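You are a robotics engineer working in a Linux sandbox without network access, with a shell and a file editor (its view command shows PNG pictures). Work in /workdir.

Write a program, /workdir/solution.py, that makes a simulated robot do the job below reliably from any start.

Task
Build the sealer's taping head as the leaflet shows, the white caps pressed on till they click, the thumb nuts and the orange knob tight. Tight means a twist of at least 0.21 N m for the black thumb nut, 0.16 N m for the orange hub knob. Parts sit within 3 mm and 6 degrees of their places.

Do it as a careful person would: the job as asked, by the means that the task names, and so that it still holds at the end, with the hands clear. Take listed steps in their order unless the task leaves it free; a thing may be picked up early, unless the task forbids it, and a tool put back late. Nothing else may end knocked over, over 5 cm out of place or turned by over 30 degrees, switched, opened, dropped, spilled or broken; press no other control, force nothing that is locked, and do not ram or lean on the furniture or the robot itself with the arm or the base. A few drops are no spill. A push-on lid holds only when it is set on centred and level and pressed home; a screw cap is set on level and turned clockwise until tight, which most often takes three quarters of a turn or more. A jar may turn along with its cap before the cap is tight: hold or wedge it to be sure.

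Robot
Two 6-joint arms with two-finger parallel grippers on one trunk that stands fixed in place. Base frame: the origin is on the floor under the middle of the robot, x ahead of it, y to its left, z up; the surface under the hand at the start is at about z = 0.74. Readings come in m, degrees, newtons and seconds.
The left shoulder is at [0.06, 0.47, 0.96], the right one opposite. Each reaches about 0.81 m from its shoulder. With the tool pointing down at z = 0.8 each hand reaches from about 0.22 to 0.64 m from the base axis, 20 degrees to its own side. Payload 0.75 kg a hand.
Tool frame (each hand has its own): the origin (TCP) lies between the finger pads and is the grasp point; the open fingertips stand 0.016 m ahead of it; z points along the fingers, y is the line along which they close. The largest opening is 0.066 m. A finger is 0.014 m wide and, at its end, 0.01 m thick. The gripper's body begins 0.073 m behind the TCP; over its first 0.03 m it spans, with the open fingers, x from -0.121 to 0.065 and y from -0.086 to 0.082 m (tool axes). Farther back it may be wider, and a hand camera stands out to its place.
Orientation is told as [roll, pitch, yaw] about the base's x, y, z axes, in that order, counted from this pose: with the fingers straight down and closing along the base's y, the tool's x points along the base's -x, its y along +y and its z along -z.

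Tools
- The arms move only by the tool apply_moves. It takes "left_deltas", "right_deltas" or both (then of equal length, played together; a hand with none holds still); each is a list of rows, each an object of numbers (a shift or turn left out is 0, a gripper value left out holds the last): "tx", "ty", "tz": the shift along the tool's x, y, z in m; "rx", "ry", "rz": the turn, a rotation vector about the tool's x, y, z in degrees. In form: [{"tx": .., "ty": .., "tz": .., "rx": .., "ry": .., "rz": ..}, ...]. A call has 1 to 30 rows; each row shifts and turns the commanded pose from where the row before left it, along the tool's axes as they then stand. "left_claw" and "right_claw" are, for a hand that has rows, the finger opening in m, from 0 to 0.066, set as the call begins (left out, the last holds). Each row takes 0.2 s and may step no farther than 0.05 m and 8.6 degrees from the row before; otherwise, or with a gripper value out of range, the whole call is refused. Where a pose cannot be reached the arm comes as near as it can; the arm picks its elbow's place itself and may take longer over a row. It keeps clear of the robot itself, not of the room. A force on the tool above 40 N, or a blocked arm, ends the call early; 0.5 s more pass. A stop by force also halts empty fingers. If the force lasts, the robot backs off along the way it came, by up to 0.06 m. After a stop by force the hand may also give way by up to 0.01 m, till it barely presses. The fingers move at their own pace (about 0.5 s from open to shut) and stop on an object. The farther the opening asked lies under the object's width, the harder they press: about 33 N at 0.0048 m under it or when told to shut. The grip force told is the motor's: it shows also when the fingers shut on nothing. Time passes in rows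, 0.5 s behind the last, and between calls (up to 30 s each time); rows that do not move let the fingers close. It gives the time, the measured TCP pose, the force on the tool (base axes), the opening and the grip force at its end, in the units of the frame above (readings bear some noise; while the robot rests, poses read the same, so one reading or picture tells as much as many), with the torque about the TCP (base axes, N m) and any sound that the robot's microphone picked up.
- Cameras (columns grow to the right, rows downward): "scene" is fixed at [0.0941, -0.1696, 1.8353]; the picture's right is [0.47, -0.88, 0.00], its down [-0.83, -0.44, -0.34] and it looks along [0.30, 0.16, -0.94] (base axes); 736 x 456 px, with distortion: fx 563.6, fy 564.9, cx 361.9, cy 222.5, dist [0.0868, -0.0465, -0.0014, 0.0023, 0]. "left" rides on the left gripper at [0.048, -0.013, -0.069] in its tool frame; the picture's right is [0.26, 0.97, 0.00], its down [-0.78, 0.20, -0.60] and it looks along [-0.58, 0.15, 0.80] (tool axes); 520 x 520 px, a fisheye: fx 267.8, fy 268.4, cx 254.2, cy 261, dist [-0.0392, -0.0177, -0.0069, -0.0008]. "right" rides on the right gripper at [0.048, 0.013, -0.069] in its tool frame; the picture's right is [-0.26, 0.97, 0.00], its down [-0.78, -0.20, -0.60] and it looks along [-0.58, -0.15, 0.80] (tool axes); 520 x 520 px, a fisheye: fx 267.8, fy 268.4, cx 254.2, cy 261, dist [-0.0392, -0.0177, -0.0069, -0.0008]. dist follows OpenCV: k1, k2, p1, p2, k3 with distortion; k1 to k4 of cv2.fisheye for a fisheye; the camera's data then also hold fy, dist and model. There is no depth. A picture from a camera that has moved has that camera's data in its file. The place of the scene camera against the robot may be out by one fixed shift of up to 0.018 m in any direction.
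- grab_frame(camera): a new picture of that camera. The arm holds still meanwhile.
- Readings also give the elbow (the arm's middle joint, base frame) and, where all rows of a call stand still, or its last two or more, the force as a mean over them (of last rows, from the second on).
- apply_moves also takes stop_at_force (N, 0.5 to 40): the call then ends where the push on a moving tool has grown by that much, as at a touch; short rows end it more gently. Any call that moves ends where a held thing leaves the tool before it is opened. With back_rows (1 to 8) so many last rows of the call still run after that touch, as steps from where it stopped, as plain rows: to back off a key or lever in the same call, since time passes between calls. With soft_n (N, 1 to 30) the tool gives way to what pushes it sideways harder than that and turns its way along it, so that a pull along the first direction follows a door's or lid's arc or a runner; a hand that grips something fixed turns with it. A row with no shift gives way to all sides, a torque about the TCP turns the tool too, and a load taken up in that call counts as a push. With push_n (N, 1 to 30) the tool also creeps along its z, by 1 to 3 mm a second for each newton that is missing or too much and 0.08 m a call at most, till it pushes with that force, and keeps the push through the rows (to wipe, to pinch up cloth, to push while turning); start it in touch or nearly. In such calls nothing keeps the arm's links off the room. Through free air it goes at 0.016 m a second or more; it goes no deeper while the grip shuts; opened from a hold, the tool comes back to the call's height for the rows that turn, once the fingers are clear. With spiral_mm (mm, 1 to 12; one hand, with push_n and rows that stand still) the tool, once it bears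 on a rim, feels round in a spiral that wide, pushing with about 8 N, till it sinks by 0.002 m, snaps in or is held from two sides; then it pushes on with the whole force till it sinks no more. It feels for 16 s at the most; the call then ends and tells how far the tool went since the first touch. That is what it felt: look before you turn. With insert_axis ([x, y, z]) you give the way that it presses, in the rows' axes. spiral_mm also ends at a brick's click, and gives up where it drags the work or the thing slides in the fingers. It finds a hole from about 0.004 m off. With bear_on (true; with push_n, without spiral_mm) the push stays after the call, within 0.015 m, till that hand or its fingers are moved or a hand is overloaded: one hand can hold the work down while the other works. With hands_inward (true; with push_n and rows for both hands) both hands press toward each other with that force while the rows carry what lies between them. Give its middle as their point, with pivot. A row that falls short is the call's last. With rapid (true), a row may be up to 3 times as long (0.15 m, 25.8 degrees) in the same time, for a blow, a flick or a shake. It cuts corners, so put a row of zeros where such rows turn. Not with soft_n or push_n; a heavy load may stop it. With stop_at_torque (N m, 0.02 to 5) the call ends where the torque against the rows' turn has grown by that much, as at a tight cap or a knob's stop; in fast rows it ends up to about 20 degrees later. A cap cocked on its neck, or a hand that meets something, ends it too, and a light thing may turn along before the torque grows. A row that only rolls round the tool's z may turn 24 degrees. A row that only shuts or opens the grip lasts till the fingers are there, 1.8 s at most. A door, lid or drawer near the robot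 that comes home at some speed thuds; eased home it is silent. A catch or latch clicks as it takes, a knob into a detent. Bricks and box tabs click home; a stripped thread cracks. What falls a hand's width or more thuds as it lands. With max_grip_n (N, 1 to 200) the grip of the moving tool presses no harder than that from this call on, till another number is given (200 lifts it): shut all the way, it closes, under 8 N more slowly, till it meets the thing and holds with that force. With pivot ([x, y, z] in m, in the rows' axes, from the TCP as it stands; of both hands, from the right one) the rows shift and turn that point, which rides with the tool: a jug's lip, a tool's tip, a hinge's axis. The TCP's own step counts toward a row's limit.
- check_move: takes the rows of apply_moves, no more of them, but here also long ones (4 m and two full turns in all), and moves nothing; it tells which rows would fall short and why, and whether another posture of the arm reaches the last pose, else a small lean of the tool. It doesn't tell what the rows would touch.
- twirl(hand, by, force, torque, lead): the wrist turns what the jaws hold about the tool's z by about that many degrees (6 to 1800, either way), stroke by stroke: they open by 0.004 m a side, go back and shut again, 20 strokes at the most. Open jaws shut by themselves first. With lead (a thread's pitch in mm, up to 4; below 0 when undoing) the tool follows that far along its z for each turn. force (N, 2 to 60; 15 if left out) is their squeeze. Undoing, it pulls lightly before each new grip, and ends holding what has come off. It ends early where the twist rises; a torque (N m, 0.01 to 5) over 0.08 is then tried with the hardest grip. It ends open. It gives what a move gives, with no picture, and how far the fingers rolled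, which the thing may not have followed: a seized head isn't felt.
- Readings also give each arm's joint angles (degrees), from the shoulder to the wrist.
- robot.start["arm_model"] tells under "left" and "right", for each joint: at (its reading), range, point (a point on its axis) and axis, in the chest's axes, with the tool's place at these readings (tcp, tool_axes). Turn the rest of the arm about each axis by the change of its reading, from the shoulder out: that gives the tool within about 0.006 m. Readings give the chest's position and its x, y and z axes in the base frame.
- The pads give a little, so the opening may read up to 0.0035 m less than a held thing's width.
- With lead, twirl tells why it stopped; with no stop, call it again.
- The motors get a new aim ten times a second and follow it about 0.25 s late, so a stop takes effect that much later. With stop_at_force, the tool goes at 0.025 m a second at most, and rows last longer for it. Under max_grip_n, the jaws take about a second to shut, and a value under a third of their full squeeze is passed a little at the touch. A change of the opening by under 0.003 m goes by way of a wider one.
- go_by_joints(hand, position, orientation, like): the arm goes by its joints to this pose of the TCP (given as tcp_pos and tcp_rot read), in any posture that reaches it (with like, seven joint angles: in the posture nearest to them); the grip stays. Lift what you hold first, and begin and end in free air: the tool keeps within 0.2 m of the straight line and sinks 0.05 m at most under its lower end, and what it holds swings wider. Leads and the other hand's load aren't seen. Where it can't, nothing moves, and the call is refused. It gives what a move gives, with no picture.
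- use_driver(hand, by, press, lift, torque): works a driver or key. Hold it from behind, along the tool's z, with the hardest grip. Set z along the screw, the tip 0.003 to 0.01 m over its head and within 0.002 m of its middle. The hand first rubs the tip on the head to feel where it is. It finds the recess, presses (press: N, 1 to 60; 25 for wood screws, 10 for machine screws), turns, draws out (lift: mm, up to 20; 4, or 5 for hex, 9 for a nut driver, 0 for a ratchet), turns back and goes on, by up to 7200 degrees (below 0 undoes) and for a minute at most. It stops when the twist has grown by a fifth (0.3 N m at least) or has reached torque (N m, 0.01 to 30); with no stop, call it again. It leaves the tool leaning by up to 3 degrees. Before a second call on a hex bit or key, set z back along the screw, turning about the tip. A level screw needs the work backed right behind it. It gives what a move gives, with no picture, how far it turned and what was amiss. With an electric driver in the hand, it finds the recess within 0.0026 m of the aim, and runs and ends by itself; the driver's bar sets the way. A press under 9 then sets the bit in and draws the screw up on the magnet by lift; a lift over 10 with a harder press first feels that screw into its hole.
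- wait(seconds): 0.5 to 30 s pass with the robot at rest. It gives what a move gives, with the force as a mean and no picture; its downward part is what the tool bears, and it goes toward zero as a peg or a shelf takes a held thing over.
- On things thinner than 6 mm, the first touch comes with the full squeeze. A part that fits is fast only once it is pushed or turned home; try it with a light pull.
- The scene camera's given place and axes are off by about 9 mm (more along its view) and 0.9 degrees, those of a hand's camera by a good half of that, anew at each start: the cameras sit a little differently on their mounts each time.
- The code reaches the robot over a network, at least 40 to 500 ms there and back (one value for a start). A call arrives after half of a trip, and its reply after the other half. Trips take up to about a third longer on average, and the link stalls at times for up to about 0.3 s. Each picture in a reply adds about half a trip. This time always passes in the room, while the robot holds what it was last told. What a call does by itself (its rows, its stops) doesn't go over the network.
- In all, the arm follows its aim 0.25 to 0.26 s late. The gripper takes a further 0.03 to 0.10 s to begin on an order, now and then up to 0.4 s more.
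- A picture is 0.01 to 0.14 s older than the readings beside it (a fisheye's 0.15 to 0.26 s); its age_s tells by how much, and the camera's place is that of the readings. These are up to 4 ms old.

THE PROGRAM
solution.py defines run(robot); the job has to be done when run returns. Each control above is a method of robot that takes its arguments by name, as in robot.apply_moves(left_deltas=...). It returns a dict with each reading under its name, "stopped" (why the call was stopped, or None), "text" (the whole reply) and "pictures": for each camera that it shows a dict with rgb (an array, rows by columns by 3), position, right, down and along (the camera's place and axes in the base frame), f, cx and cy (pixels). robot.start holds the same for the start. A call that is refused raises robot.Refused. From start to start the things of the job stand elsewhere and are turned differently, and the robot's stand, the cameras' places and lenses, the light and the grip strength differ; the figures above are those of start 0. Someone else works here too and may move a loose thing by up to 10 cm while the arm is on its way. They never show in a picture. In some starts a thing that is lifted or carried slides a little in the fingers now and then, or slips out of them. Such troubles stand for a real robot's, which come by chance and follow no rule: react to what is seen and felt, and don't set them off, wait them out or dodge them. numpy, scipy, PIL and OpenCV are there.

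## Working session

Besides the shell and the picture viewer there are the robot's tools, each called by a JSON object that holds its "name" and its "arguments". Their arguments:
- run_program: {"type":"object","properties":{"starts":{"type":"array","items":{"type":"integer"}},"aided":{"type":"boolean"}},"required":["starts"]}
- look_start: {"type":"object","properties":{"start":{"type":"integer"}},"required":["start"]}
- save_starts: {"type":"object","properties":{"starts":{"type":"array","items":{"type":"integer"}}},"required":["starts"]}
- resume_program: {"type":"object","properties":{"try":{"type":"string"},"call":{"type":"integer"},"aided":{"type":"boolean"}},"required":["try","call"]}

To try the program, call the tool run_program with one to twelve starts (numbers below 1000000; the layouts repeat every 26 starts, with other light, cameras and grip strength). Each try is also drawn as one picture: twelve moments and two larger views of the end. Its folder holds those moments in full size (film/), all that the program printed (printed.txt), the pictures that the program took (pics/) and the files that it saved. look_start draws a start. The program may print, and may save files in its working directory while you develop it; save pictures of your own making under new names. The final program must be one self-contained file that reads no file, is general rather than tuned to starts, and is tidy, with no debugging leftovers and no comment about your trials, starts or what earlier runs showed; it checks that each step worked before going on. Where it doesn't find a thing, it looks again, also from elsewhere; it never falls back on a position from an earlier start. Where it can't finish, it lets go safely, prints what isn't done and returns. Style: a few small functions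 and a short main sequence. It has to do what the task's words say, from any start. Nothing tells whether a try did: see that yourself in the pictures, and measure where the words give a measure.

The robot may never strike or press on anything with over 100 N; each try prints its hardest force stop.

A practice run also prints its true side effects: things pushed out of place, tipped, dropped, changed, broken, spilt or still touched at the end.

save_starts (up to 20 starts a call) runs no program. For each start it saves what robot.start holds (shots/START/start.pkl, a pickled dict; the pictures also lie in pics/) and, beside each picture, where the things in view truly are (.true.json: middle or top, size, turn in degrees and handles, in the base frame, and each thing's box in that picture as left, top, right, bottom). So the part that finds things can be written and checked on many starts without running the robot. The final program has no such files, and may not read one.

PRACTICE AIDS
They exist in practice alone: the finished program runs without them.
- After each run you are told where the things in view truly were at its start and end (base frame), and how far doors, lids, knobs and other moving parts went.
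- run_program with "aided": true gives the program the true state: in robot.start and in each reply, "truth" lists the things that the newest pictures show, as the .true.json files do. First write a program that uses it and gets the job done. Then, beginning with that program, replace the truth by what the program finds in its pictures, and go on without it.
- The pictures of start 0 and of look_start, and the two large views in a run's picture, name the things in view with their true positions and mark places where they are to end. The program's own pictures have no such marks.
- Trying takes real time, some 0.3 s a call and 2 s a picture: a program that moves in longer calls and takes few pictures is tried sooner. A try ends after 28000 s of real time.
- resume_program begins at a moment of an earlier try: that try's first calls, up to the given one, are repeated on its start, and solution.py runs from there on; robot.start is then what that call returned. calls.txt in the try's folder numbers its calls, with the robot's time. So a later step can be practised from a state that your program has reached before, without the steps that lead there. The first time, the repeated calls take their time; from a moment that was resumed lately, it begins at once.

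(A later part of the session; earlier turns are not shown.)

```bash
cd /workdir; ls; ls -la src dev; wc -l src/*.py; cat build.py
```

```text
build.py
dev
ex1.py
ex2.py
ex3.py
ex4.py
lg.sh
lib0.py
pics
runs
shots
solution.py
src
start0
tmp
dev:
total 40
drwxr-xr-x 2 agent agent 4096 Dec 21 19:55 .
drwxr-xr-x 9 agent agent 4096 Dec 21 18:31 ..
-rw-r--r-- 1 agent agent 3284 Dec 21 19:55 exp2.py
-rw-r--r-- 1 agent agent 7437 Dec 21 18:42 log.py
-rw-r--r-- 1 agent agent 1804 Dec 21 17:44 play1.py
-rw-r--r-- 1 agent agent 1766 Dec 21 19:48 probe1.py
-rw-r--r-- 1 agent agent 2317 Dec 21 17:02 survey1.py
-rw-r--r-- 1 agent agent  668 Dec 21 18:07 try1.py
-rw-r--r-- 1 agent agent  597 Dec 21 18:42 try2.py

src:
total 124
drwxr-xr-x 2 agent agent  4096 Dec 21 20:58 .
drwxr-xr-x 9 agent agent  4096 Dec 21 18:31 ..
-rw-r--r-- 1 agent agent  8946 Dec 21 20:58 a_base.py
-rw-r--r-- 1 agent agent  3442 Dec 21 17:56 b_parts.py
-rw-r--r-- 1 agent agent 11650 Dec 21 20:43 c_view.py
-rw-r--r-- 1 agent agent  2789 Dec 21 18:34 d_hand.py
-rw-r--r-- 1 agent agent  4747 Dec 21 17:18 e_kinematics.py
-rw-r--r-- 1 agent agent 13146 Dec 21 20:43 f_find.py
-rw-r--r-- 1 agent agent 16081 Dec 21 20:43 g_plan.py
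-rw-r--r-- 1 agent agent 12115 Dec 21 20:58 h_arm.py
-rw-r--r-- 1 agent agent 10238 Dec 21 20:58 i_bench.py
-rw-r--r-- 1 agent agent 11075 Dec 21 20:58 j_skills.py
-rw-r--r-- 1 agent agent  5159 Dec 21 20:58 k_main.py
  187 src/a_base.py
   60 src/b_parts.py
  223 src/c_view.py
   60 src/d_hand.py
  103 src/e_kinematics.py
  217 src/f_find.py
  296 src/g_plan.py
  256 src/h_arm.py
  194 src/i_bench.py
  239 src/j_skills.py
  121 src/k_main.py
 1956 total
import glob,sys
src=''.join(open(f).read() for f in sorted(glob.glob('/workdir/src/*.py')))
open('/workdir/tmp/sol.py','w').write(src)
if len(sys.argv)>1:
    extra=''.join('\n\n'+open('/workdir/dev/'+a+'.py').read() for a in sys.argv[1:] if a!='final')
    open('/workdir/solution.py','w').write(src+extra)
```

```bash
cd /workdir; cat src/g_plan.py
```

```text
# ---------------------------------------------------------------- planning

def raised(T, height):
    return pose((0, 0, height)) @ T


def yaw_of(T):
    return np.degrees(np.arctan2(T[1, 0], T[0, 0]))


def box(x, y, z, step):
    """Points on the faces of a box with these ranges."""
    points = grid(*(np.linspace(a, b, int(np.ceil((b - a) / step)) + 1) for a, b in (x, y, z))).reshape(-1, 3)
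    return points[((points == points.min(0)) | (points == points.max(0))).any(1)]


BODY = np.vstack([box((-30, 25), (-80, 80), (-110, -73), 13), box((-121, -30), (-26, 26), (-130, -85), 14),
                  box((25, 65), (-24, 24), (-84, -64), 11), box((-33, 33), (-33, 33), (-230, -110), 22)])
FINGER_HULL = np.vstack([
    box((np.interp(z, (-54, -35, 0, 16), (-26, -19, -7, -6)), np.interp(z, (-54, -35, 0, 16), (28, 19, 12, 9))),
        (0, np.interp(z, (-54, -35, 0), (27, 23, 10))), (z, z), 5.1 if z > -20 else 9)
    for z in (16.3, 11, 5, -1, -8, -16, -25, -35, -48, -62)])


def finger_points(gap):
    return np.vstack(both_fingers(FINGER_HULL, gap))


class Terrain:
    """Height maps of the things on the table, widened by several margins."""
    CELL, LOW, SIZE = 2, (60, -900), (470, 900)

    def __init__(self, things):
        self.heights = self.drawn(things)
        self.for_fingers = self.widened(self.heights, (2, 1), (4, 2), (6, 2))
        self.for_body = self.widened(self.heights, (6, 3), (10, 7), (16, 15))

    def cells(self, points):
        row, column = (np.clip((points[..., k] - self.LOW[k]) / self.CELL, 0, self.SIZE[k] - 1).astype(np.int32) for k in (0, 1))
        return row * self.SIZE[1] + column

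    def drawn(self, things):
        heights = np.full(self.SIZE, TABLE, np.float32)
        for thing in things:
            points = put(thing.T, thing.shape.skin).astype(np.float32)
            np.maximum.at(heights.ravel(), self.cells(points), points[:, 2])
        return heights

    def widened(self, heights, *margins):
        discs = (cv2.getStructuringElement(cv2.MORPH_ELLIPSE, (2 * wide // self.CELL + 1,) * 2) for wide, _ in margins)
        return [cv2.dilate(heights, disc) + high for disc, (_, high) in zip(discs, margins)]

    def depths(self, tools, points, *maps):
        """For each stack of maps, each tool pose and each map, how deep the tool's points reach into it."""
        tools = tools.astype(np.float32)
        points = tools[:, :3, :3] @ points.T.astype(np.float32) + tools[:, :3, 3:]
        cells = self.cells(np.swapaxes(points, 1, 2))
        return [np.stack([(layer.take(cells) - points[:, 2]).max(1) for layer in stack], 1) for stack in maps]

    def squeeze(self, maps, itself, tools, points):
        """A cost for each tool pose: none if it keeps the widest margin, infinite if not even the narrowest."""
        depth = np.maximum(*self.depths(tools, points, maps, [itself]))
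        return np.array((np.inf, 1, .3, 0))[(depth <= 0).sum(1)]

    def lift(self, tools, points):
        """How far each tool pose has to rise for its points to pass well over everything."""
        return self.depths(tools, points, self.for_body[-1:])[0][:, 0]


# How a kind is held: its width, the places (x, y, z) with how far ahead of the TCP each lies and a cost, the turns
# of the hand about the thing's axis, its greatest slant to that axis, and whether it may be put down at any yaw.
Hold = namedtuple('Hold', 'width places spins slant round')
ALL_ROUND, PAD_X, SIDE_ROOM = range(0, 360, 15), 2, np.array((3.5, 6, 9))


def cylinder_hold(width, top):
    return Hold(width, [(0, 0, top - down, ahead, cost) for down, ahead, cost in (
        (18, 0, 0), (10, 0, .15), (2, 0, .5), (14, 6, .3), (14, 10, .5), (14, 13, .8), (5, 11, 1.2))], ALL_ROUND, 80, True)


def head_hold(width, middle):
    return Hold(width, [(0, 0, middle + up, ahead, cost) for up, ahead, cost in (
        (0, 6, 0), (0, 9, .15), (0, 12, .5), (2, 12, .8), (-2, 12, .8), (2, 14, 1.3), (-2, 14, 1.3))], ALL_ROUND, 180, True)


ARM_HOLD = Hold(21.8, [(0, 0, 46, 0, 0), (0, 0, 38, 0, .3)], ALL_ROUND, 60, False)
HOLDS = {
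    'black arm': ARM_HOLD, 'blue arm': ARM_HOLD,
    'link': Hold(17.8, [(x, 0, 4.4, ahead, abs(x) / 60 + ahead / 20) for x in range(-50, 51, 10) for ahead in (5, 9, 12)],
                 (0, 180), 50, False),
    'cover': Hold(21.8, [(10, 0, 24, 0, 0), (10, 0, 24, 4, .3)], ALL_ROUND, 50, False),
    'roll': Hold(24, [(0, side * 46, z, 0, cost) for side in (1, -1) for z, cost in ((38, 0), (43, .3), (47, .8))],
                 ALL_ROUND, 50, True),
    'hub': Hold(21.8, [(0, 0, 56, 8, 0), (0, 0, 56, 11, .3)], ALL_ROUND, 60, True),
    'red roller': cylinder_hold(48, 50), 'black roller': cylinder_hold(48, 50), 'brass roller': cylinder_hold(27.6, 53),
    'white roller': cylinder_hold(23.8, 54), 'tube': cylinder_hold(15.8, 60),
    'knob': head_hold(35.2, 13), 'nut': head_hold(27.2, 11), 'cap': head_hold(17.8, 6.5)}


def grasps_of(hold):
    """Tool poses in the thing's frame, and their costs, by way of holding and by spin."""
    spins, ways = poses((0, 0, 0), about(2, hold.spins)), []
    for *place, ahead, cost in hold.places:
        for slant in range(-hold.slant, hold.slant + 1, 5):
            tool = pose((0, 0, 0), turn('y', -slant) @ DOWN) @ pose((-PAD_X, 0, -ahead))
            ways.append((spins @ pose(place) @ tool if hold.round else pose(place) @ spins @ tool, np.full(len(spins), cost)))
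    return tuple(map(np.array, zip(*ways)))


LIMITS = np.array([(-120, 120), (-90, 69), (34, 170), (-110, 110), (12, 120), (-168, 168)])
TRUNK_EDGE, TRUNK_PROBES = (170, 825), np.array([(0, 0, 0), (0, 25, -80), (0, -25, -80), (-65, 0, -100), (0, 0, -150)])


def strain(arm, tools):
    """A cost for each tool pose that grows near the joints' limits and the trunk, and is infinite beyond them."""
    q = arm.model.joints(tools)
    room = np.minimum(q - LIMITS[:, 0], LIMITS[:, 1] - q)
    cost = np.where(room.min(-1) < 0, np.inf, .7 * (ramp(room, 18, 0) ** 2).sum(-1))
    near = np.isfinite(cost) & (tools[:, 0, 3] < 400)
    read = tool_of(arm.side, q[near])
    points = TRUNK_PROBES @ np.swapaxes(read[:, :3, :3], 1, 2) + read[:, None, :3, 3]
    gap = length(np.maximum(points[..., ::2] - TRUNK_EDGE, 0)).min(1)
    cost[near] += np.where(gap < 75, np.inf, ramp(gap, 95, 75))
    return cost


def grasp_costs(arms, terrain, thing, tools, lift, gaps, wanted=True):
    """For each arm and tool pose round the thing, the cost of coming down to it, and which of the gaps to open to."""
    tilt, skew = np.degrees(np.arccos(np.clip(-tools[..., 2, 2], -1, 1))), abs(tools[..., 2, 1])
    cost = np.where((tilt < 85) & (skew < .3) & wanted, (tilt / 45) ** 2 + 3 * skew, np.inf)
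    cost, opening = np.broadcast_to(cost, (len(arms), *tilt.shape)).copy(), np.zeros(tilt.shape)
    for arm, costs in zip(arms, cost):
        for height, weight in ((0, 1), (lift, .25)):
            possible = np.isfinite(costs)
            costs[possible] += weight * strain(arm, raised(tools[possible], height))
        for bad in arm.bad_poses:
            alike = ramp((tools[..., :3, :3] * bad[:3, :3]).sum((-1, -2)), 2.4, 3)
            costs += 1.2 * alike * (length(tools[..., :2, 3] - bad[:2, 3]) < 30)
    itself, gaps = terrain.drawn([thing]), np.array(gaps, float)
    possible = np.isfinite(cost).any(0)
    cost[:, possible] += terrain.squeeze(terrain.for_body, itself + 3, tools[possible], BODY)
    possible = np.isfinite(cost).any(0)
    fingers = [terrain.squeeze(terrain.for_fingers, itself, tools[possible], finger_points(gap)) for gap in gaps]
    fingers = np.maximum.accumulate(fingers) + (gaps[-1] - gaps[:, None]) / 18
    cost[:, possible] += fingers.min(0)
    opening[possible] = gaps[fingers.argmin(0)]
    return cost, opening


def resting(kind, spot, rot):
    """The pose, turned by rot, in which a thing touches the table at the spot."""
    shape = SHAPES[kind]
    return pose((*spot - (rot @ shape.centre)[:2], TABLE - (shape.rims[:, :3] @ rot[2]).min()), rot)


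def rest_of(T):
    """The turn at which a thing comes to rest when it is let go on the table at this pose."""
    if abs(T[2, 2]) < .7:
        return turn('z', np.degrees(np.arctan2(T[1, 2], T[0, 2]))) @ LYING
    return turn('z', yaw_of(T)) @ (UPRIGHT if T[2, 2] > 0 else turn('x', 180))


def free_spots(terrain, on_table, room):
    """Places on the table, well apart, with room round them and near both arms."""
    cells = grid(*(np.arange(n) * Terrain.CELL + low for n, low in zip(Terrain.SIZE, Terrain.LOW)))
    index = np.clip((cells - Volume.LOW[:2]) / Volume.CELL, 0, np.array(on_table.shape) - 1).astype(int)
    bare, on_table = np.uint8(terrain.heights < TABLE + 1), on_table[index[..., 0], index[..., 1]]
    free, edge = (Terrain.CELL * cv2.distanceTransform(mask, cv2.DIST_L2, 3) for mask in (bare, on_table))
    far, spots = np.maximum(*(length(cells - shoulder[:2]) for shoulder in SHOULDER.values())), []
    far += 3 * np.maximum(290 - cells[..., 0], 0)
    for spacing, weight, least in ((70, 5, 8), (40, 1, 5)):
        worth = np.where((free > room + least) & (edge > room + 25), weight * np.minimum(free - room, 50) - far, -np.inf)
        for _ in range(7):
            spots += [cells.reshape(-1, 2)[worth.argmax()]] * int(np.isfinite(worth.max()))
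            worth[length(cells - cells.reshape(-1, 2)[worth.argmax()]) < spacing] = -np.inf
    return spots


def equivalents(thing):
    """The poses that describe the thing as it lies; those of a round thing have their y axis level."""
    T, centre = thing.T, pose(thing.shape.centre)
    if HOLDS[thing.kind].round and abs(T[2, 2]) < .95 and thing.kind != 'knob':
        T = T @ pose(rot=turn('z', np.degrees(np.arctan2(T[2, 1], T[2, 0]))))
    flip = turn('z', 180) if thing.kind == 'link' else UPTURNED if STOCK[thing.kind][1] is CYLINDER else None
    return [T] if flip is None else [T, T @ centre @ pose(rot=flip) @ inv(centre)]


YAWS = [turn('z', yaw) for yaw in range(0, 360, 30)]


def stopovers(thing):
    """Ways to put a thing down and take it anew; later lists lead to earlier ones.

    Each is its turn at rest, with the turns and heights at which it may be let go for that and their costs."""
    if not HOLDS[thing.kind].round:
        return [[(yaw, [(yaw, 0, 0)]) for yaw in YAWS]]
    stops, upness = [[(UPRIGHT, [(UPRIGHT, 0, 0)])]], thing.T[2, 2]
    if STOCK[thing.kind][1] is CYLINDER and abs(upness) < .9:
        stops.append([(yaw @ LYING, [(yaw @ LYING, 0, 0)]) for yaw in YAWS])
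    if HOLDS[thing.kind].slant == 180 and upness < .9:
        stops.append([(UPRIGHT, [(yaw @ turn('y', 20), 2, 1) for yaw in YAWS])])
        stops.append([(yaw @ LYING, [(yaw @ turn('y', angle), drop, cost) for angle, drop, cost in (
            (90, 0, 0), (100, 1, .3), (107, 3, 1.3))]) for yaw in YAWS])
        stops += [[(UPTURNED, [(UPTURNED, 0, 0)])]] * int(upness < -.7)
    return stops


# One pick and place: the thing's pose as picked, the tool's pose in its frame, and its pose as put down.
Move = namedtuple('Move', 'cost arm thing source grasp opening target final')


class Planner:
    """Finds the cheapest ways to pick a thing up and put it elsewhere."""

    def __init__(self, arms, terrain, thing):
        self.arms, self.terrain, self.thing, self.hold = arms, terrain, thing, HOLDS[thing.kind]
        self.grasps, self.costs = grasps_of(self.hold)
        spins = np.array(self.hold.spins)
        self.costs += 3 * (spins % 60 != 30) * (thing.kind == 'knob') + 1.5 * np.cos(np.radians(spins)) ** 2 * ('arm' in thing.kind)
        self.sources = [(T, *self.taking(T)) for T in equivalents(thing)]
        self.effort = min(source[1].min() for source in self.sources)
        possible = np.isfinite([source[1] for source in self.sources]).any(0)
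        self.at_hand = possible.any(2, keepdims=True) if self.hold.round else possible

    def costs_at(self, T, lift, side_room, wanted):
        gaps = self.hold.width + 2 * side_room
        return grasp_costs(self.arms, self.terrain, Thing(self.thing.kind, T), T @ self.grasps, lift, gaps, wanted)

    def taking(self, T, wanted=True):
        cost, opening = self.costs_at(T, 30, SIDE_ROOM, wanted)
        return cost + self.costs, opening

    def leaving(self, T, lift, extra, wanted=True):
        """The cost of letting go at the pose for each grasp; for a round thing that of the best spin, and that spin."""
        cost = self.costs_at(T, lift, SIDE_ROOM[:1], wanted)[0] + extra
        return (cost.min(2, keepdims=True), cost.argmin(2)) if self.hold.round else (cost, None)

    def cheapest(self, ends):
        moves = [Move(np.inf, *[None] * 7)]
        for source, cost, opening in self.sources:
            for target, final, onward, spins in ends:
                arm, way, k = index = np.unravel_index(np.argmin(cost + onward), cost.shape)
                yaw = 0 if spins is None else self.hold.spins[spins[arm, way]] - self.hold.spins[k]
                moves.append(Move((cost + onward)[index], self.arms[arm], self.thing, source, self.grasps[way, k],
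                                  opening[way, k], target @ pose(rot=turn('z', yaw)), final))
        return min(moves, key=lambda move: move.cost)

    def onto(self, goal, entry, spots):
        """The first move on the way to the goal, by way of the spots where need be.

        Entry is how far the thing slides down a post there; it may be let go a little before it is down."""
        ends = [(raised(goal, drop), True, *self.leaving(raised(goal, drop), entry + 25 - drop, drop / 12))
                for drop in (0, 12, 24) if drop <= max(entry - 15, 0)]
        levels = stopovers(self.thing)
        for stops in levels if np.isfinite(self.effort) else ():
            onward = np.min([end[2] for end in ends], 0)
            if np.isinf(onward.min()) or self.cheapest(ends).cost < max(onward.min() + 2.5, 4):
                break
            for spot in spots:
                for rest, ways in stops:
                    rest_cost = (self.taking(resting(self.thing.kind, spot, rest), np.isfinite(onward))[0] + onward).min() + 2
                    for rot, drop, cost in ways if np.isfinite(rest_cost) else ():
                        target = raised(resting(self.thing.kind, spot, rot), drop)
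                        wanted = self.at_hand | (stops is not levels[-1])
                        ends.append((target, False, *self.leaving(target, 20, rest_cost + cost, wanted)))
        return self.cheapest(ends)

    def away(self, spots):
        """A move to one of the spots, upright if that is easy."""
        rests = [(UPRIGHT, 0)] * self.hold.round + [(yaw @ rest_of(self.thing.T), 1) for yaw in YAWS]
        targets = [(resting(self.thing.kind, spot, rot), cost + k / 10) for k, spot in enumerate(spots) for rot, cost in rests]
        return self.cheapest([(T, False, *self.leaving(T, 20, cost, self.at_hand)) for T, cost in targets])


def best_grasp(arms, terrain, thing, hold, gap):
    """The arm and the tool pose with which a thing is best gripped or touched where it is."""
    grasps, extra = grasps_of(hold)
    cost = grasp_costs(arms, terrain, thing, thing.T @ grasps, 30, [gap])[0] + extra
    if np.isinf(cost.min()):
        raise Unfinished(f'the hands cannot get at the {thing.kind}')
    arm, way, k = np.unravel_index(cost.argmin(), cost.shape)
    return arms[arm], thing.T @ grasps[way, k]


def best_stroke(arms, terrain, screw, hold, gap):
    """The arm and the tool poses, a spin apart, with which a screw is best turned clockwise in strokes."""
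    grasps, extra = grasps_of(hold)
    cost = grasp_costs(arms, terrain, screw, raised(screw.T @ grasps, -1), 25, [gap])[0] + extra
    counts = np.arange(1, 15)[:, None, None, None]
    cost = np.cumsum([np.roll(cost, k, -1) for k in range(len(counts))], 0) / counts + 12 / np.maximum(counts - 1.5, .01)
    if np.isinf(cost[2:].min()):
        raise Unfinished(f'the hands cannot turn the {screw.kind}')
    last, arm, way, k = np.unravel_index(cost.argmin(), cost.shape)
    return arms[arm], screw.T @ grasps[way, (k - np.arange(last + 1)) % len(hold.spins)]
```

```bash
cd /workdir; cat src/h_arm.py src/i_bench.py
```

```text
# ---------------------------------------------------------------- moving an arm

class Mishap(Exception):
    """A step went wrong and has to be done over."""


class Unfinished(Exception):
    """The job cannot be carried on."""


def friction(side, q):
    """By how much each joint comes to rest beyond its aim after moving up (first row) and after moving down."""
    places, _, tool = links_of(side, q)
    wrist, tip = (length((p - SHOULDER[side])[:2]) / 100 for p in (places[3], tool[:3, 3]))
    return np.array([(-.14, .21 * wrist - .7, -.1, -.2, -.12, -.2), (.14, .25 * wrist + .32 * tip - .23, .68, .2, .33, .2)])


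def within_reach(side, T):
    """The pose, drawn level toward the shoulder if the arm is too short for it."""
    wrist = put(T, (0, 0, -HAND)) - SHOULDER[side]
    excess = length(wrist[:2]) - np.sqrt(595 ** 2 - wrist[2] ** 2)
    return pose((*-max(excess, 0) * unit(wrist[:2]), 0)) @ T


def between(a, b, step):
    """Poses on the straight way from a to b, at most step mm or step / 5 degrees apart."""
    shift, twist = (b - a)[:3, 3], spin_of(b[:3, :3] @ a[:3, :3].T)
    parts = np.linspace(0, 1, int(max(length(shift), 5 * length(twist)) / step) + 2)[1:, None]
    return poses(a[:3, 3] + parts * shift, spin(parts * twist) @ a[:3, :3])


class Arm:
    """An arm with its hand and camera. It is told true poses and makes up for its errors and its joints' friction."""
    LEAST_STEP = np.array((.03, .12, .05, .05, .05, .05))

    def __init__(self, robot, side, readings):
        self.robot, self.side, self.readings, self.clicks = robot, side, readings, 0
        view = View(robot.start['pictures'][side])
        self.gain, self.told_mount = view.gain, inv(self.read) @ view.T
        self.model, self.fix = Model(side, true_mount(view, self.told_mount, self.gap)), np.eye(4)
        self.held, self.grip, self.source, self.bad_poses = None, None, None, []
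        self.bias, self.landing = np.zeros((2, 6)), None
        self.home = pose((300, 560 * np.sign(SHOULDER[side][1]), 1020), DOWN)
        self.jump(joints_of(side, self.home))

    @property
    def read(self):
        return pose(1000 * np.array(self.readings[self.side + '_tcp_pos']),
                    turn('xyz', self.readings[self.side + '_tcp_rot']) @ DOWN)

    @property
    def gap(self):
        return 1000 * self.readings[self.side + '_finger_gap']

    @property
    def upthrust(self):
        return self.readings[self.side + '_force'][2]

    @property
    def twist(self):
        return self.readings[self.side + '_torque'][2]

    @property
    def q(self):
        return joints_of(self.side, self.read)

    @property
    def tool(self):
        return self.fix @ self.model.tool(self.q)

    def joints(self, T):
        return self.model.joints(inv(self.fix) @ T)

    def grips(self, kind):
        return -5 < self.gap - HOLDS[kind].width < 4.5

    def call(self, name, **arguments):
        try:
            self.readings.update(getattr(self.robot, name)(**arguments))
        except self.robot.Refused as refusal:
            raise Mishap(f'the robot refused a move: {refusal}') from refusal
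        self.clicks += any(line.startswith('heard') and 'snap' in line for line in self.readings['text'].splitlines())

    def look(self):
        self.call('grab_frame', camera=self.side)
        view = View(self.readings['pictures'][self.side], self.gain)
        self.gain, view.q = view.gain, joints_of(self.side, view.T @ inv(self.told_mount))
        view.T = self.fix @ self.model.tool(view.q) @ self.model.mount
        blank_hand(view, view.T @ inv(self.model.mount), self.gap)
        return view

    def check_grip(self, view):
        """Measures how the held thing sits between the fingers."""
        thing, tool = self.held, view.T @ inv(self.model.mount)
        thing.T, pads = tool @ self.grip, tool @ pose((PAD_X, 0, 8))
        slips = [pose((x, 0, z), turn('y', angle)) for x, z in ((0, 0), (3, 0), (-3, 0), (0, -4), (0, 4), (0, 9))
                 for angle in (0, 6, -6, 14, -14)]
        blank_hand(view, tool, self.gap, only_front=True)
        thing.support = search_fit([thing], [view], [], (1.5, .5, 1.5, 1, 3, 2), pads, slips[1:], doubt=.8)
        blank_hand(view, tool, self.gap)
        if thing.support > .17:
            self.grip = inv(tool) @ thing.T
        return thing.support > .17

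    def jump(self, aim, **options):
        """Has the motors aim at these joint angles, whatever they aimed at before."""
        self.aim, T = aim, tool_of(self.side, aim)
        angles = Rotation.from_matrix(T[:3, :3] @ DOWN).as_euler('xyz', degrees=True)
        self.call('go_by_joints', hand=self.side, position=list(T[:3, 3] / 1000), orientation=list(angles), **options)

    def relax(self):
        """Has the motors aim at where the arm is."""
        with suppress(Mishap):
            self.jump(self.q - friction(self.side, self.q).mean(0), like=self.readings[self.side + '_joint angles'])

    def send(self, aims, still, gap=None, **options):
        """Has the motors aim at one set of joint angles after the other; gives what stopped them, if anything."""
        rows, claw = [], {} if gap is None else {self.side + '_claw': float(np.clip(gap, 0, 66)) / 1000}
        for aim in aims:
            last, path = tool_of(self.side, self.aim), between(*tool_of(self.side, np.array((self.aim, aim))), 41)
            for T in path:
                step, last, self.aim = inv(last) @ T, T, aim
                rows.append(dict(zip(('tx', 'ty', 'tz', 'rx', 'ry', 'rz'), (*step[:3, 3] / 1000, *spin_of(step[:3, :3])))))
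        rows += [{}] * still
        for first in range(0, len(rows), 30):
            try:
                self.call('apply_moves', **{self.side + '_deltas': rows[first:first + 30]}, **claw, **options)
                stop = self.readings['stopped'] or ('a place is out of reach' if 'out of reach' in self.readings['text'] else None)
            except Mishap as refusal:
                stop = str(refusal)
            if stop or 'push_n' in options:
                self.relax()
            if self.held and gap is None and not self.grips(self.held.kind):
                raise Mishap(f'the {self.held.kind} slipped out of the fingers')
            if stop:
                return stop
        return None

    def follow(self, path, free=True, still=3, **options):
        """Goes through the poses. In free air it learns from where it ends; in touch it tells whether it got there."""
        last, aims, way = self.q, [self.aim], np.full(6, -1)
        postures = self.joints(np.array(path))
        if postures[:, 2].min() < 26 or abs(postures[:, 5]).max() > 176:
            raise Mishap('a place is out of reach')
        for q in postures:
            moves = abs(q - last) > self.LEAST_STEP
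            lag, way = np.where(q > last, *friction(self.side, q) + self.bias), np.where(moves, q < last, way)
            if moves[1] and (last - lag - aims[-1])[1] * np.sign(q - last)[1] > 1:
                aims.append(np.where(np.arange(6) == 1, last - lag, aims[-1]))
            aims.append(np.where(moves, q - lag, aims[-1]))
            last = np.where(moves, q, last)
        stop = self.send(aims[1:], still, **options)
        self.landing = way, self.q - last
        if free and not stop and still and abs(self.upthrust) > 16:
            stop = 'the hand is held up'
            self.relax()
        if free and stop:
            raise Mishap(stop)
        if free and still:
            self.learn()
        return not stop

    def learn(self):
        """Takes how the last move landed to heart, unless the hand bears on something."""
        way, miss = self.landing
        if -11 < self.upthrust < 7.5:
            self.bias += .6 * (way == np.arange(2)[:, None]) * np.clip(miss, -1, 1)
            self.aim, self.bias = self.aim + self.bias.mean(0), self.bias - self.bias.mean(0)

    def slide(self, T, step=12, **options):
        return self.follow(between(self.tool, T, step), **options)

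    def rise(self, height):
        self.slide(within_reach(self.side, raised(self.tool, height)))

    def descend(self, T):
        """Comes down to a pose in short, slow moves; tells whether the way was free."""
        for stage in between(self.tool, T, 14):
            if not self.slide(stage, 5, free=False, still=2) or (self.tool - stage)[2, 3] > (3 if self.upthrust > 7.5 else 7):
                return False
            self.learn()
        return True

    def settle(self, T, tolerance, points=((0, 0, 0),), tries=3):
        """Corrects the pose till the points, which ride with the tool, are within the tolerance, sideways."""
        for _ in range(tries):
            miss, twist = put(self.tool, points) - put(T, points), spin_of(self.tool[:3, :3] @ T[:3, :3].T)
            if length(miss * (1, 1, .4)).max() < tolerance and length(twist) < .5 + tolerance / 2:
                break
            self.slide(T)

    def push(self, force):
        """Bears straight down, in steps and without wandering sideways, till the force is reached or something clicks."""
        start, T, clicks = self.tool, self.tool, self.clicks
        for _ in range(12):
            if self.clicks > clicks or self.upthrust > force or (start - self.tool)[2, 3] > 12:
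                break
            T = pose((*.7 * (start - self.tool)[:2, 3], -np.clip((force - self.upthrust) / 2.5, 2, 4.5))) @ T
            if not self.follow([T], free=False, still=1):
                break

    def is_held_down(self):
        """Pulls up lightly; tells whether something holds the hand."""
        start = self.tool
        for height in range(4, 21, 4):
            self.follow([raised(start, height)], free=False, still=2)
            if self.upthrust < -12 or (self.tool - start)[2, 3] > 7:
                break
        return self.upthrust < -12

    def feel_for_post(self, width):
        """Feels round in a spiral till what is held sinks."""
        self.send([], 2, push_n=8, spiral_mm=width, insert_axis=[-float(v) for v in self.read[2, :3]])

    def outline(self, gap):
        """The points of the hand and of what it holds, in tool axes."""
        held = [put(self.grip, self.held.shape.skin[::7])] if self.held else []
        return np.vstack([BODY, finger_points(gap), finger_points(self.gap), *held])

    def travel(self, T, terrain, gap=None):
        """Goes to a pose: straight up, over all that stands in the way, and straight down."""
        start, end = self.tool, within_reach(self.side, T)
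        ends = self.joints(np.array((start, end)))
        path = self.fix @ self.model.tool(np.linspace(*ends, 60))
        height = (path[:, 2, 3] + terrain.lift(path, self.outline(gap or self.gap))).max()
        path[:, 2, 3] = np.maximum(path[:, 2, 3], height)
        corners = [start, *(within_reach(self.side, P) for P in path), end]
        across, strides = [corners[1]], 0
        for a, b in zip(corners[1:-2], corners[2:-1]):
            strides += max(length((b - a)[:3, 3]) / 30, length(spin_of(b[:3, :3] @ a[:3, :3].T)) / 6)
            if strides > .8 or b is corners[-2]:
                across, strides = across + [b], 0
        up, down = ([within_reach(self.side, P) for P in between(raised(E, top[2, 3] - E[2, 3]), E, 18)]
                    for E, top in ((start, path[0]), (end, path[-1])))
        if gap is not None and len(up) > 1:
            self.follow([*up[-2::-1], across[0]], still=0)
            up = []
        self.follow([*up[-2::-1], across[0], *across, across[-1], *down], still=5, gap=gap)

    def set_gap(self, gap, **options):
        self.send([], 2, gap, **options)

    def grasp(self, kind, force=200):
        """Shuts the fingers and makes sure that they hold a thing of this kind."""
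        opening = self.gap
        self.set_gap(0, max_grip_n=force)
        if not self.grips(kind):
            self.set_gap(opening)
            raise Mishap(f'the fingers missed the {kind}')

    def let_go(self):
        self.held.T = self.tool @ self.grip
        self.set_gap(max(HOLDS[self.held.kind].width, self.gap) + 2 * SIDE_ROOM[0])
        self.held = None


# ---------------------------------------------------------------- the bench and what lies on it

# Poses of the left hand (x, y, z, yaw, tilt; the right one's are their mirror images) that show the plate and the table.
PLATE_VIEWS = [(330, 90, 960, 0, 0), (400, 0, 960, -45, 20), (430, 140, 930, -90, 0), (400, 200, 920, -60, 35),
               (420, 60, 930, 20, 25), (520, 90, 960, -20, 20), (330, 260, 960, 0, 0)]
TABLE_VIEWS = [(520, 260, 960, 0, 5), (640, 240, 960, -20, 30), (660, 420, 960, 0, 22), (660, 600, 960, 0, 22),
               (520, 600, 960, 0, 0), (520, 430, 960, 0, 0), (330, 430, 960, 0, 0), (330, 600, 960, 0, 0)]
# Poses round a place (beyond it and to its left, as seen from the shoulder, and yaw) that show it from several sides.
ROUND_VIEWS = [(-40, 0, 0), (-140, 70, -25), (-30, 110, -55), (-140, -70, 25), (-30, -110, 55)]


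def view_pose(arm, x, y, z, yaw, tilt):
    side = np.sign(SHOULDER[arm.side][1])
    return pose((x, side * y, z), turn('z', side * yaw) @ turn('y', -tilt) @ DOWN)


class Seat:
    """A part's place on its hosts, and how far it slides down its post to get there."""

    def __init__(self, kind, hosts, xyz, entry, yaw=0):
        self.kind, self.hosts, self.entry, self.local = kind, hosts, entry, pose(xyz, turn('z', yaw))
        self.part, self.done = Thing(kind, self.T), False
        self.part.loose = False

    @property
    def T(self):
        if self.kind != 'link':
            return self.hosts[0].T @ self.local
        left, right = (put(host.T, (at, 0, 14)) for host, at in zip(self.hosts, (BLACK_PIN_AT, BLUE_PIN_AT)))
        return pose((left + right) / 2, turn('z', np.degrees(np.arctan2(*(left - right)[1::-1]))))

    @property
    def swings(self):
        return 'arm' in self.kind or 'arm' in self.hosts[0].kind

    def yaw_of(self, T):
        return yaw_of(inv(self.T) @ T)


def leaflet_steps(plate):
    """The seats of all parts in the leaflet's order."""
    swings = [Seat(kind, [plate], (*at, 16), 55.7, yaw)
              for kind, at, yaw in zip(('black arm', 'blue arm'), PIVOTS, (212, 148))]
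    black, blue = ([seat.part] for seat in swings)
    return [*swings, Seat('link', black + blue, (0, 0, 0), 14.5),
            Seat('red roller', black, (AXLE_AT, 0, 6), 51.6), Seat('black roller', blue, (AXLE_AT, 0, 6), 51.6),
            *(Seat('cap', swing, (AXLE_AT, 0, 58), 7.6) for swing in (black, blue)),
            *(Seat(f'{colour} roller', [plate], (*at, 16), 55.6) for colour, at in zip(('white', 'brass', 'white'), AXLES)),
            *(Seat('tube', [plate], (*at, 16), 71.7) for at in POSTS),
            Seat('cover', [plate], (0, 0, 76), 11.7),
            *(Seat('nut', [plate], (*at, 80), 7.7) for at in POSTS),
            Seat('hub', [plate], (*MAST, 16), 75.5), Seat('roll', [plate], (*MAST, 20), 41.2),
            Seat('knob', [plate], (*MAST, 81.6), 9.9)]


class Bench:
    """The two arms, the scene (all things known, with their poses) and the seats of the parts."""

    def __init__(self, robot):
        readings = dict(robot.start)
        self.arms = [Arm(robot, side, readings) for side in SHOULDER]
        self.scene, self.phantoms, self.seats, self.plate, self.on_table = [], [], [], None, None
        self.in_doubt = None

    def terrain(self, without=None):
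        return Terrain([thing for thing in self.scene if thing is not without])

    def planner(self, thing, without=None, newcomers=()):
        others = [other for other in self.scene if other not in (thing, without)]
        return Planner(self.arms, Terrain([*others, *newcomers]), thing)

    def spots(self, thing):
        """Free places for the thing on the table, away from the work."""
        taken = Terrain([other for other in self.scene + [seat.part for seat in self.seats] if other is not thing])
        return free_spots(taken, self.on_table, length(thing.shape.rims[:, :2] - thing.shape.centre[:2]).max())

    def forget(self, thing):
        self.scene = [other for other in self.scene if other is not thing]

    def park(self, arm):
        if length(arm.tool[:3, 3] - arm.home[:3, 3]) > 40:
            arm.travel(arm.home, self.terrain(arm.held))

    def go(self, arm, T, gap=None):
        """Takes an arm to a pose once the other one is out of its way."""
        self.park(self.arms[arm is self.arms[0]])
        arm.travel(T, self.terrain(arm.held), gap)

    def visit(self, arm, viewpoints):
        """Takes the open hand to one viewpoint after the other, leaving out those that it cannot get to."""
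        for T in viewpoints:
            with suppress(Mishap):
                arm.fix, T = np.eye(4), within_reach(arm.side, T)
                self.go(arm, raised(T, max(self.terrain().lift(T[None], arm.outline(66))[0], 0)), 66)
                yield arm

    def tour(self, place):
        """Takes a hand to viewpoints round a place."""
        arm, viewpoints = self.arms[int(place[1] < 0)], []
        shoulder = SHOULDER[arm.side][:2]
        bearing = turn('z', np.degrees(np.arctan2(*(place[:2] - shoulder)[::-1])))
        for beyond, left, yaw in ROUND_VIEWS:
            spot = place[:2] + bearing[:2, :2] @ (beyond, left * np.sign(shoulder[1]))
            spot[0] = max(spot[0], 230, 60 + np.sqrt(max(250 ** 2 - (spot - shoulder)[1] ** 2, 0)))
            lean = turn('y', -25 * ramp(length(spot - shoulder), 500, 680))
            viewpoints.append(pose((*spot, 920), bearing @ lean @ turn('z', yaw * np.sign(shoulder[1])) @ DOWN))
        return self.visit(arm, viewpoints)

    def learn_from(self, arm, view):
        """Improves the arm's model, and the plate's place, by a view of the plate."""
        plate = self.plate if arm.model.sightings else first_sight_of_plate(view)
        if plate and view.at(view.clear, view.pixels(put(plate.T, plate.shape.rims[::5, :3]))).mean() > .3:
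            information = fit_camera(view, [plate], [], (10, 10, 10, 2, 2, 2), 20)
            if support([plate], [view], [])[0] > .35:
                self.plate = self.plate or plate
                self.scene = [self.plate]
                arm.model.add_sighting(view.q, inv(plate.T) @ view.T, information)
                calibrate([a.model for a in self.arms if a.model.sightings], self.plate, False)

    def survey(self):
        """Learns both arms' errors and finds the plate and all else on the table."""
        seen = []
        for arm in self.arms:
            for shift in np.array(((0, 0, 0, 0, 0), (-30, -40, 20, 15, 0), (30, 40, 20, -15, 0))):
                for _ in self.visit(arm, [view_pose(arm, *spot + shift) for spot in PLATE_VIEWS]):
                    seen.append((arm, arm.look()))
                    self.learn_from(*seen[-1])
                if len(arm.model.sightings) > 3:
                    break
            else:
                raise Unfinished('the base plate was not found')
            seen += [(arm, arm.look()) for _ in self.visit(arm, [view_pose(arm, *spot) for spot in TABLE_VIEWS])]
        for arm, view in seen:
            view.T = arm.model.tool(view.q) @ arm.model.mount
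        self.seats = leaflet_steps(self.plate)
        self.on_table = take_stock([view for _, view in seen], self.scene)

    def review(self, views):
        """Forgets the loose things that the views should show and do not, and looks for all that is missing."""
        for thing in [thing for thing in self.scene if thing.loose]:
            near = [view for view in views_of(thing, views) if length(thing.centre - view.eye) < 350]
            score, count = support([thing], near, self.scene, 3) if len(near) > 2 else (1, 0)
            if count > 60 and score < .2:
                self.forget(thing)
        take_stock(views, self.scene, self.on_table, self.phantoms)

    def search_near(self, place):
        self.review([arm.look() for arm in self.tour(place)])

    def search_all(self):
        """Looks over the whole table again, from other places than before."""
        shift = np.random.uniform((-40, -40, 0, -25, 0), (0, 40, 0, 25, 0))
        self.review([arm.look() for arm in self.arms
                     for _ in self.visit(arm, [view_pose(arm, *spot + shift) for spot in PLATE_VIEWS + TABLE_VIEWS])])

    def loose(self, kind):
        """The loose things of a kind; searches for them if none is known."""
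        for searches_left in (2, 1, 0):
            things = [thing for thing in self.scene if thing.kind == kind and thing.loose]
            if things:
                return things
            if searches_left:
                self.search_all()
        raise Unfinished(f'no {kind} was found')

    def look_at_work(self, arm):
        """Takes a picture, and measures in it how the hand holds what it holds and where the hand is."""
        view = arm.look()
        if arm.held and not arm.check_grip(view):
            raise Mishap(f'the {arm.held.kind} is not held as it should be')
        start, covers = view.T, [seat.part for seat in self.seats if seat.kind == 'cover' and seat.done]
        fit_camera(view, [self.plate, *covers], self.scene, (2, 2, 2, .3, .3, .3), 5)
        arm.fix = view.T @ inv(start) @ arm.fix
        if arm.held:
            arm.held.T = view.T @ inv(start) @ arm.held.T
        return view

    def measure_swings(self, views, swings):
        """Finds how far these swing arms, with all that rides on them, are turned on their pivots."""
        for swing in swings:
            riders = [seat.part for seat in self.seats if seat.hosts == [swing] and seat.part in self.scene]
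            if swing in self.scene and support([swing, *riders], views, self.scene)[1] > 40:
                search_fit([swing, *riders], views, self.scene, (.02, .02, .02, .01, .01, 3), swing.T,
                           [pose(rot=turn('z', yaw)) for yaw in (-12, -9, -6, -3, 3, 6, 9, 12)])
        for seat in self.seats:
            if 'arm' in seat.hosts[0].kind:
                seat.part.T = seat.T

    def inspect_swings(self, views, count):
        """Adds count views of both swing arms to the views, and measures the arms in them all."""
        views += [self.look_at_work(arm) for arm in islice(self.tour(put(self.plate.T, (-60, 0, 0))), count)]
        self.measure_swings(views, [seat.part for seat in self.seats[:2]])
```

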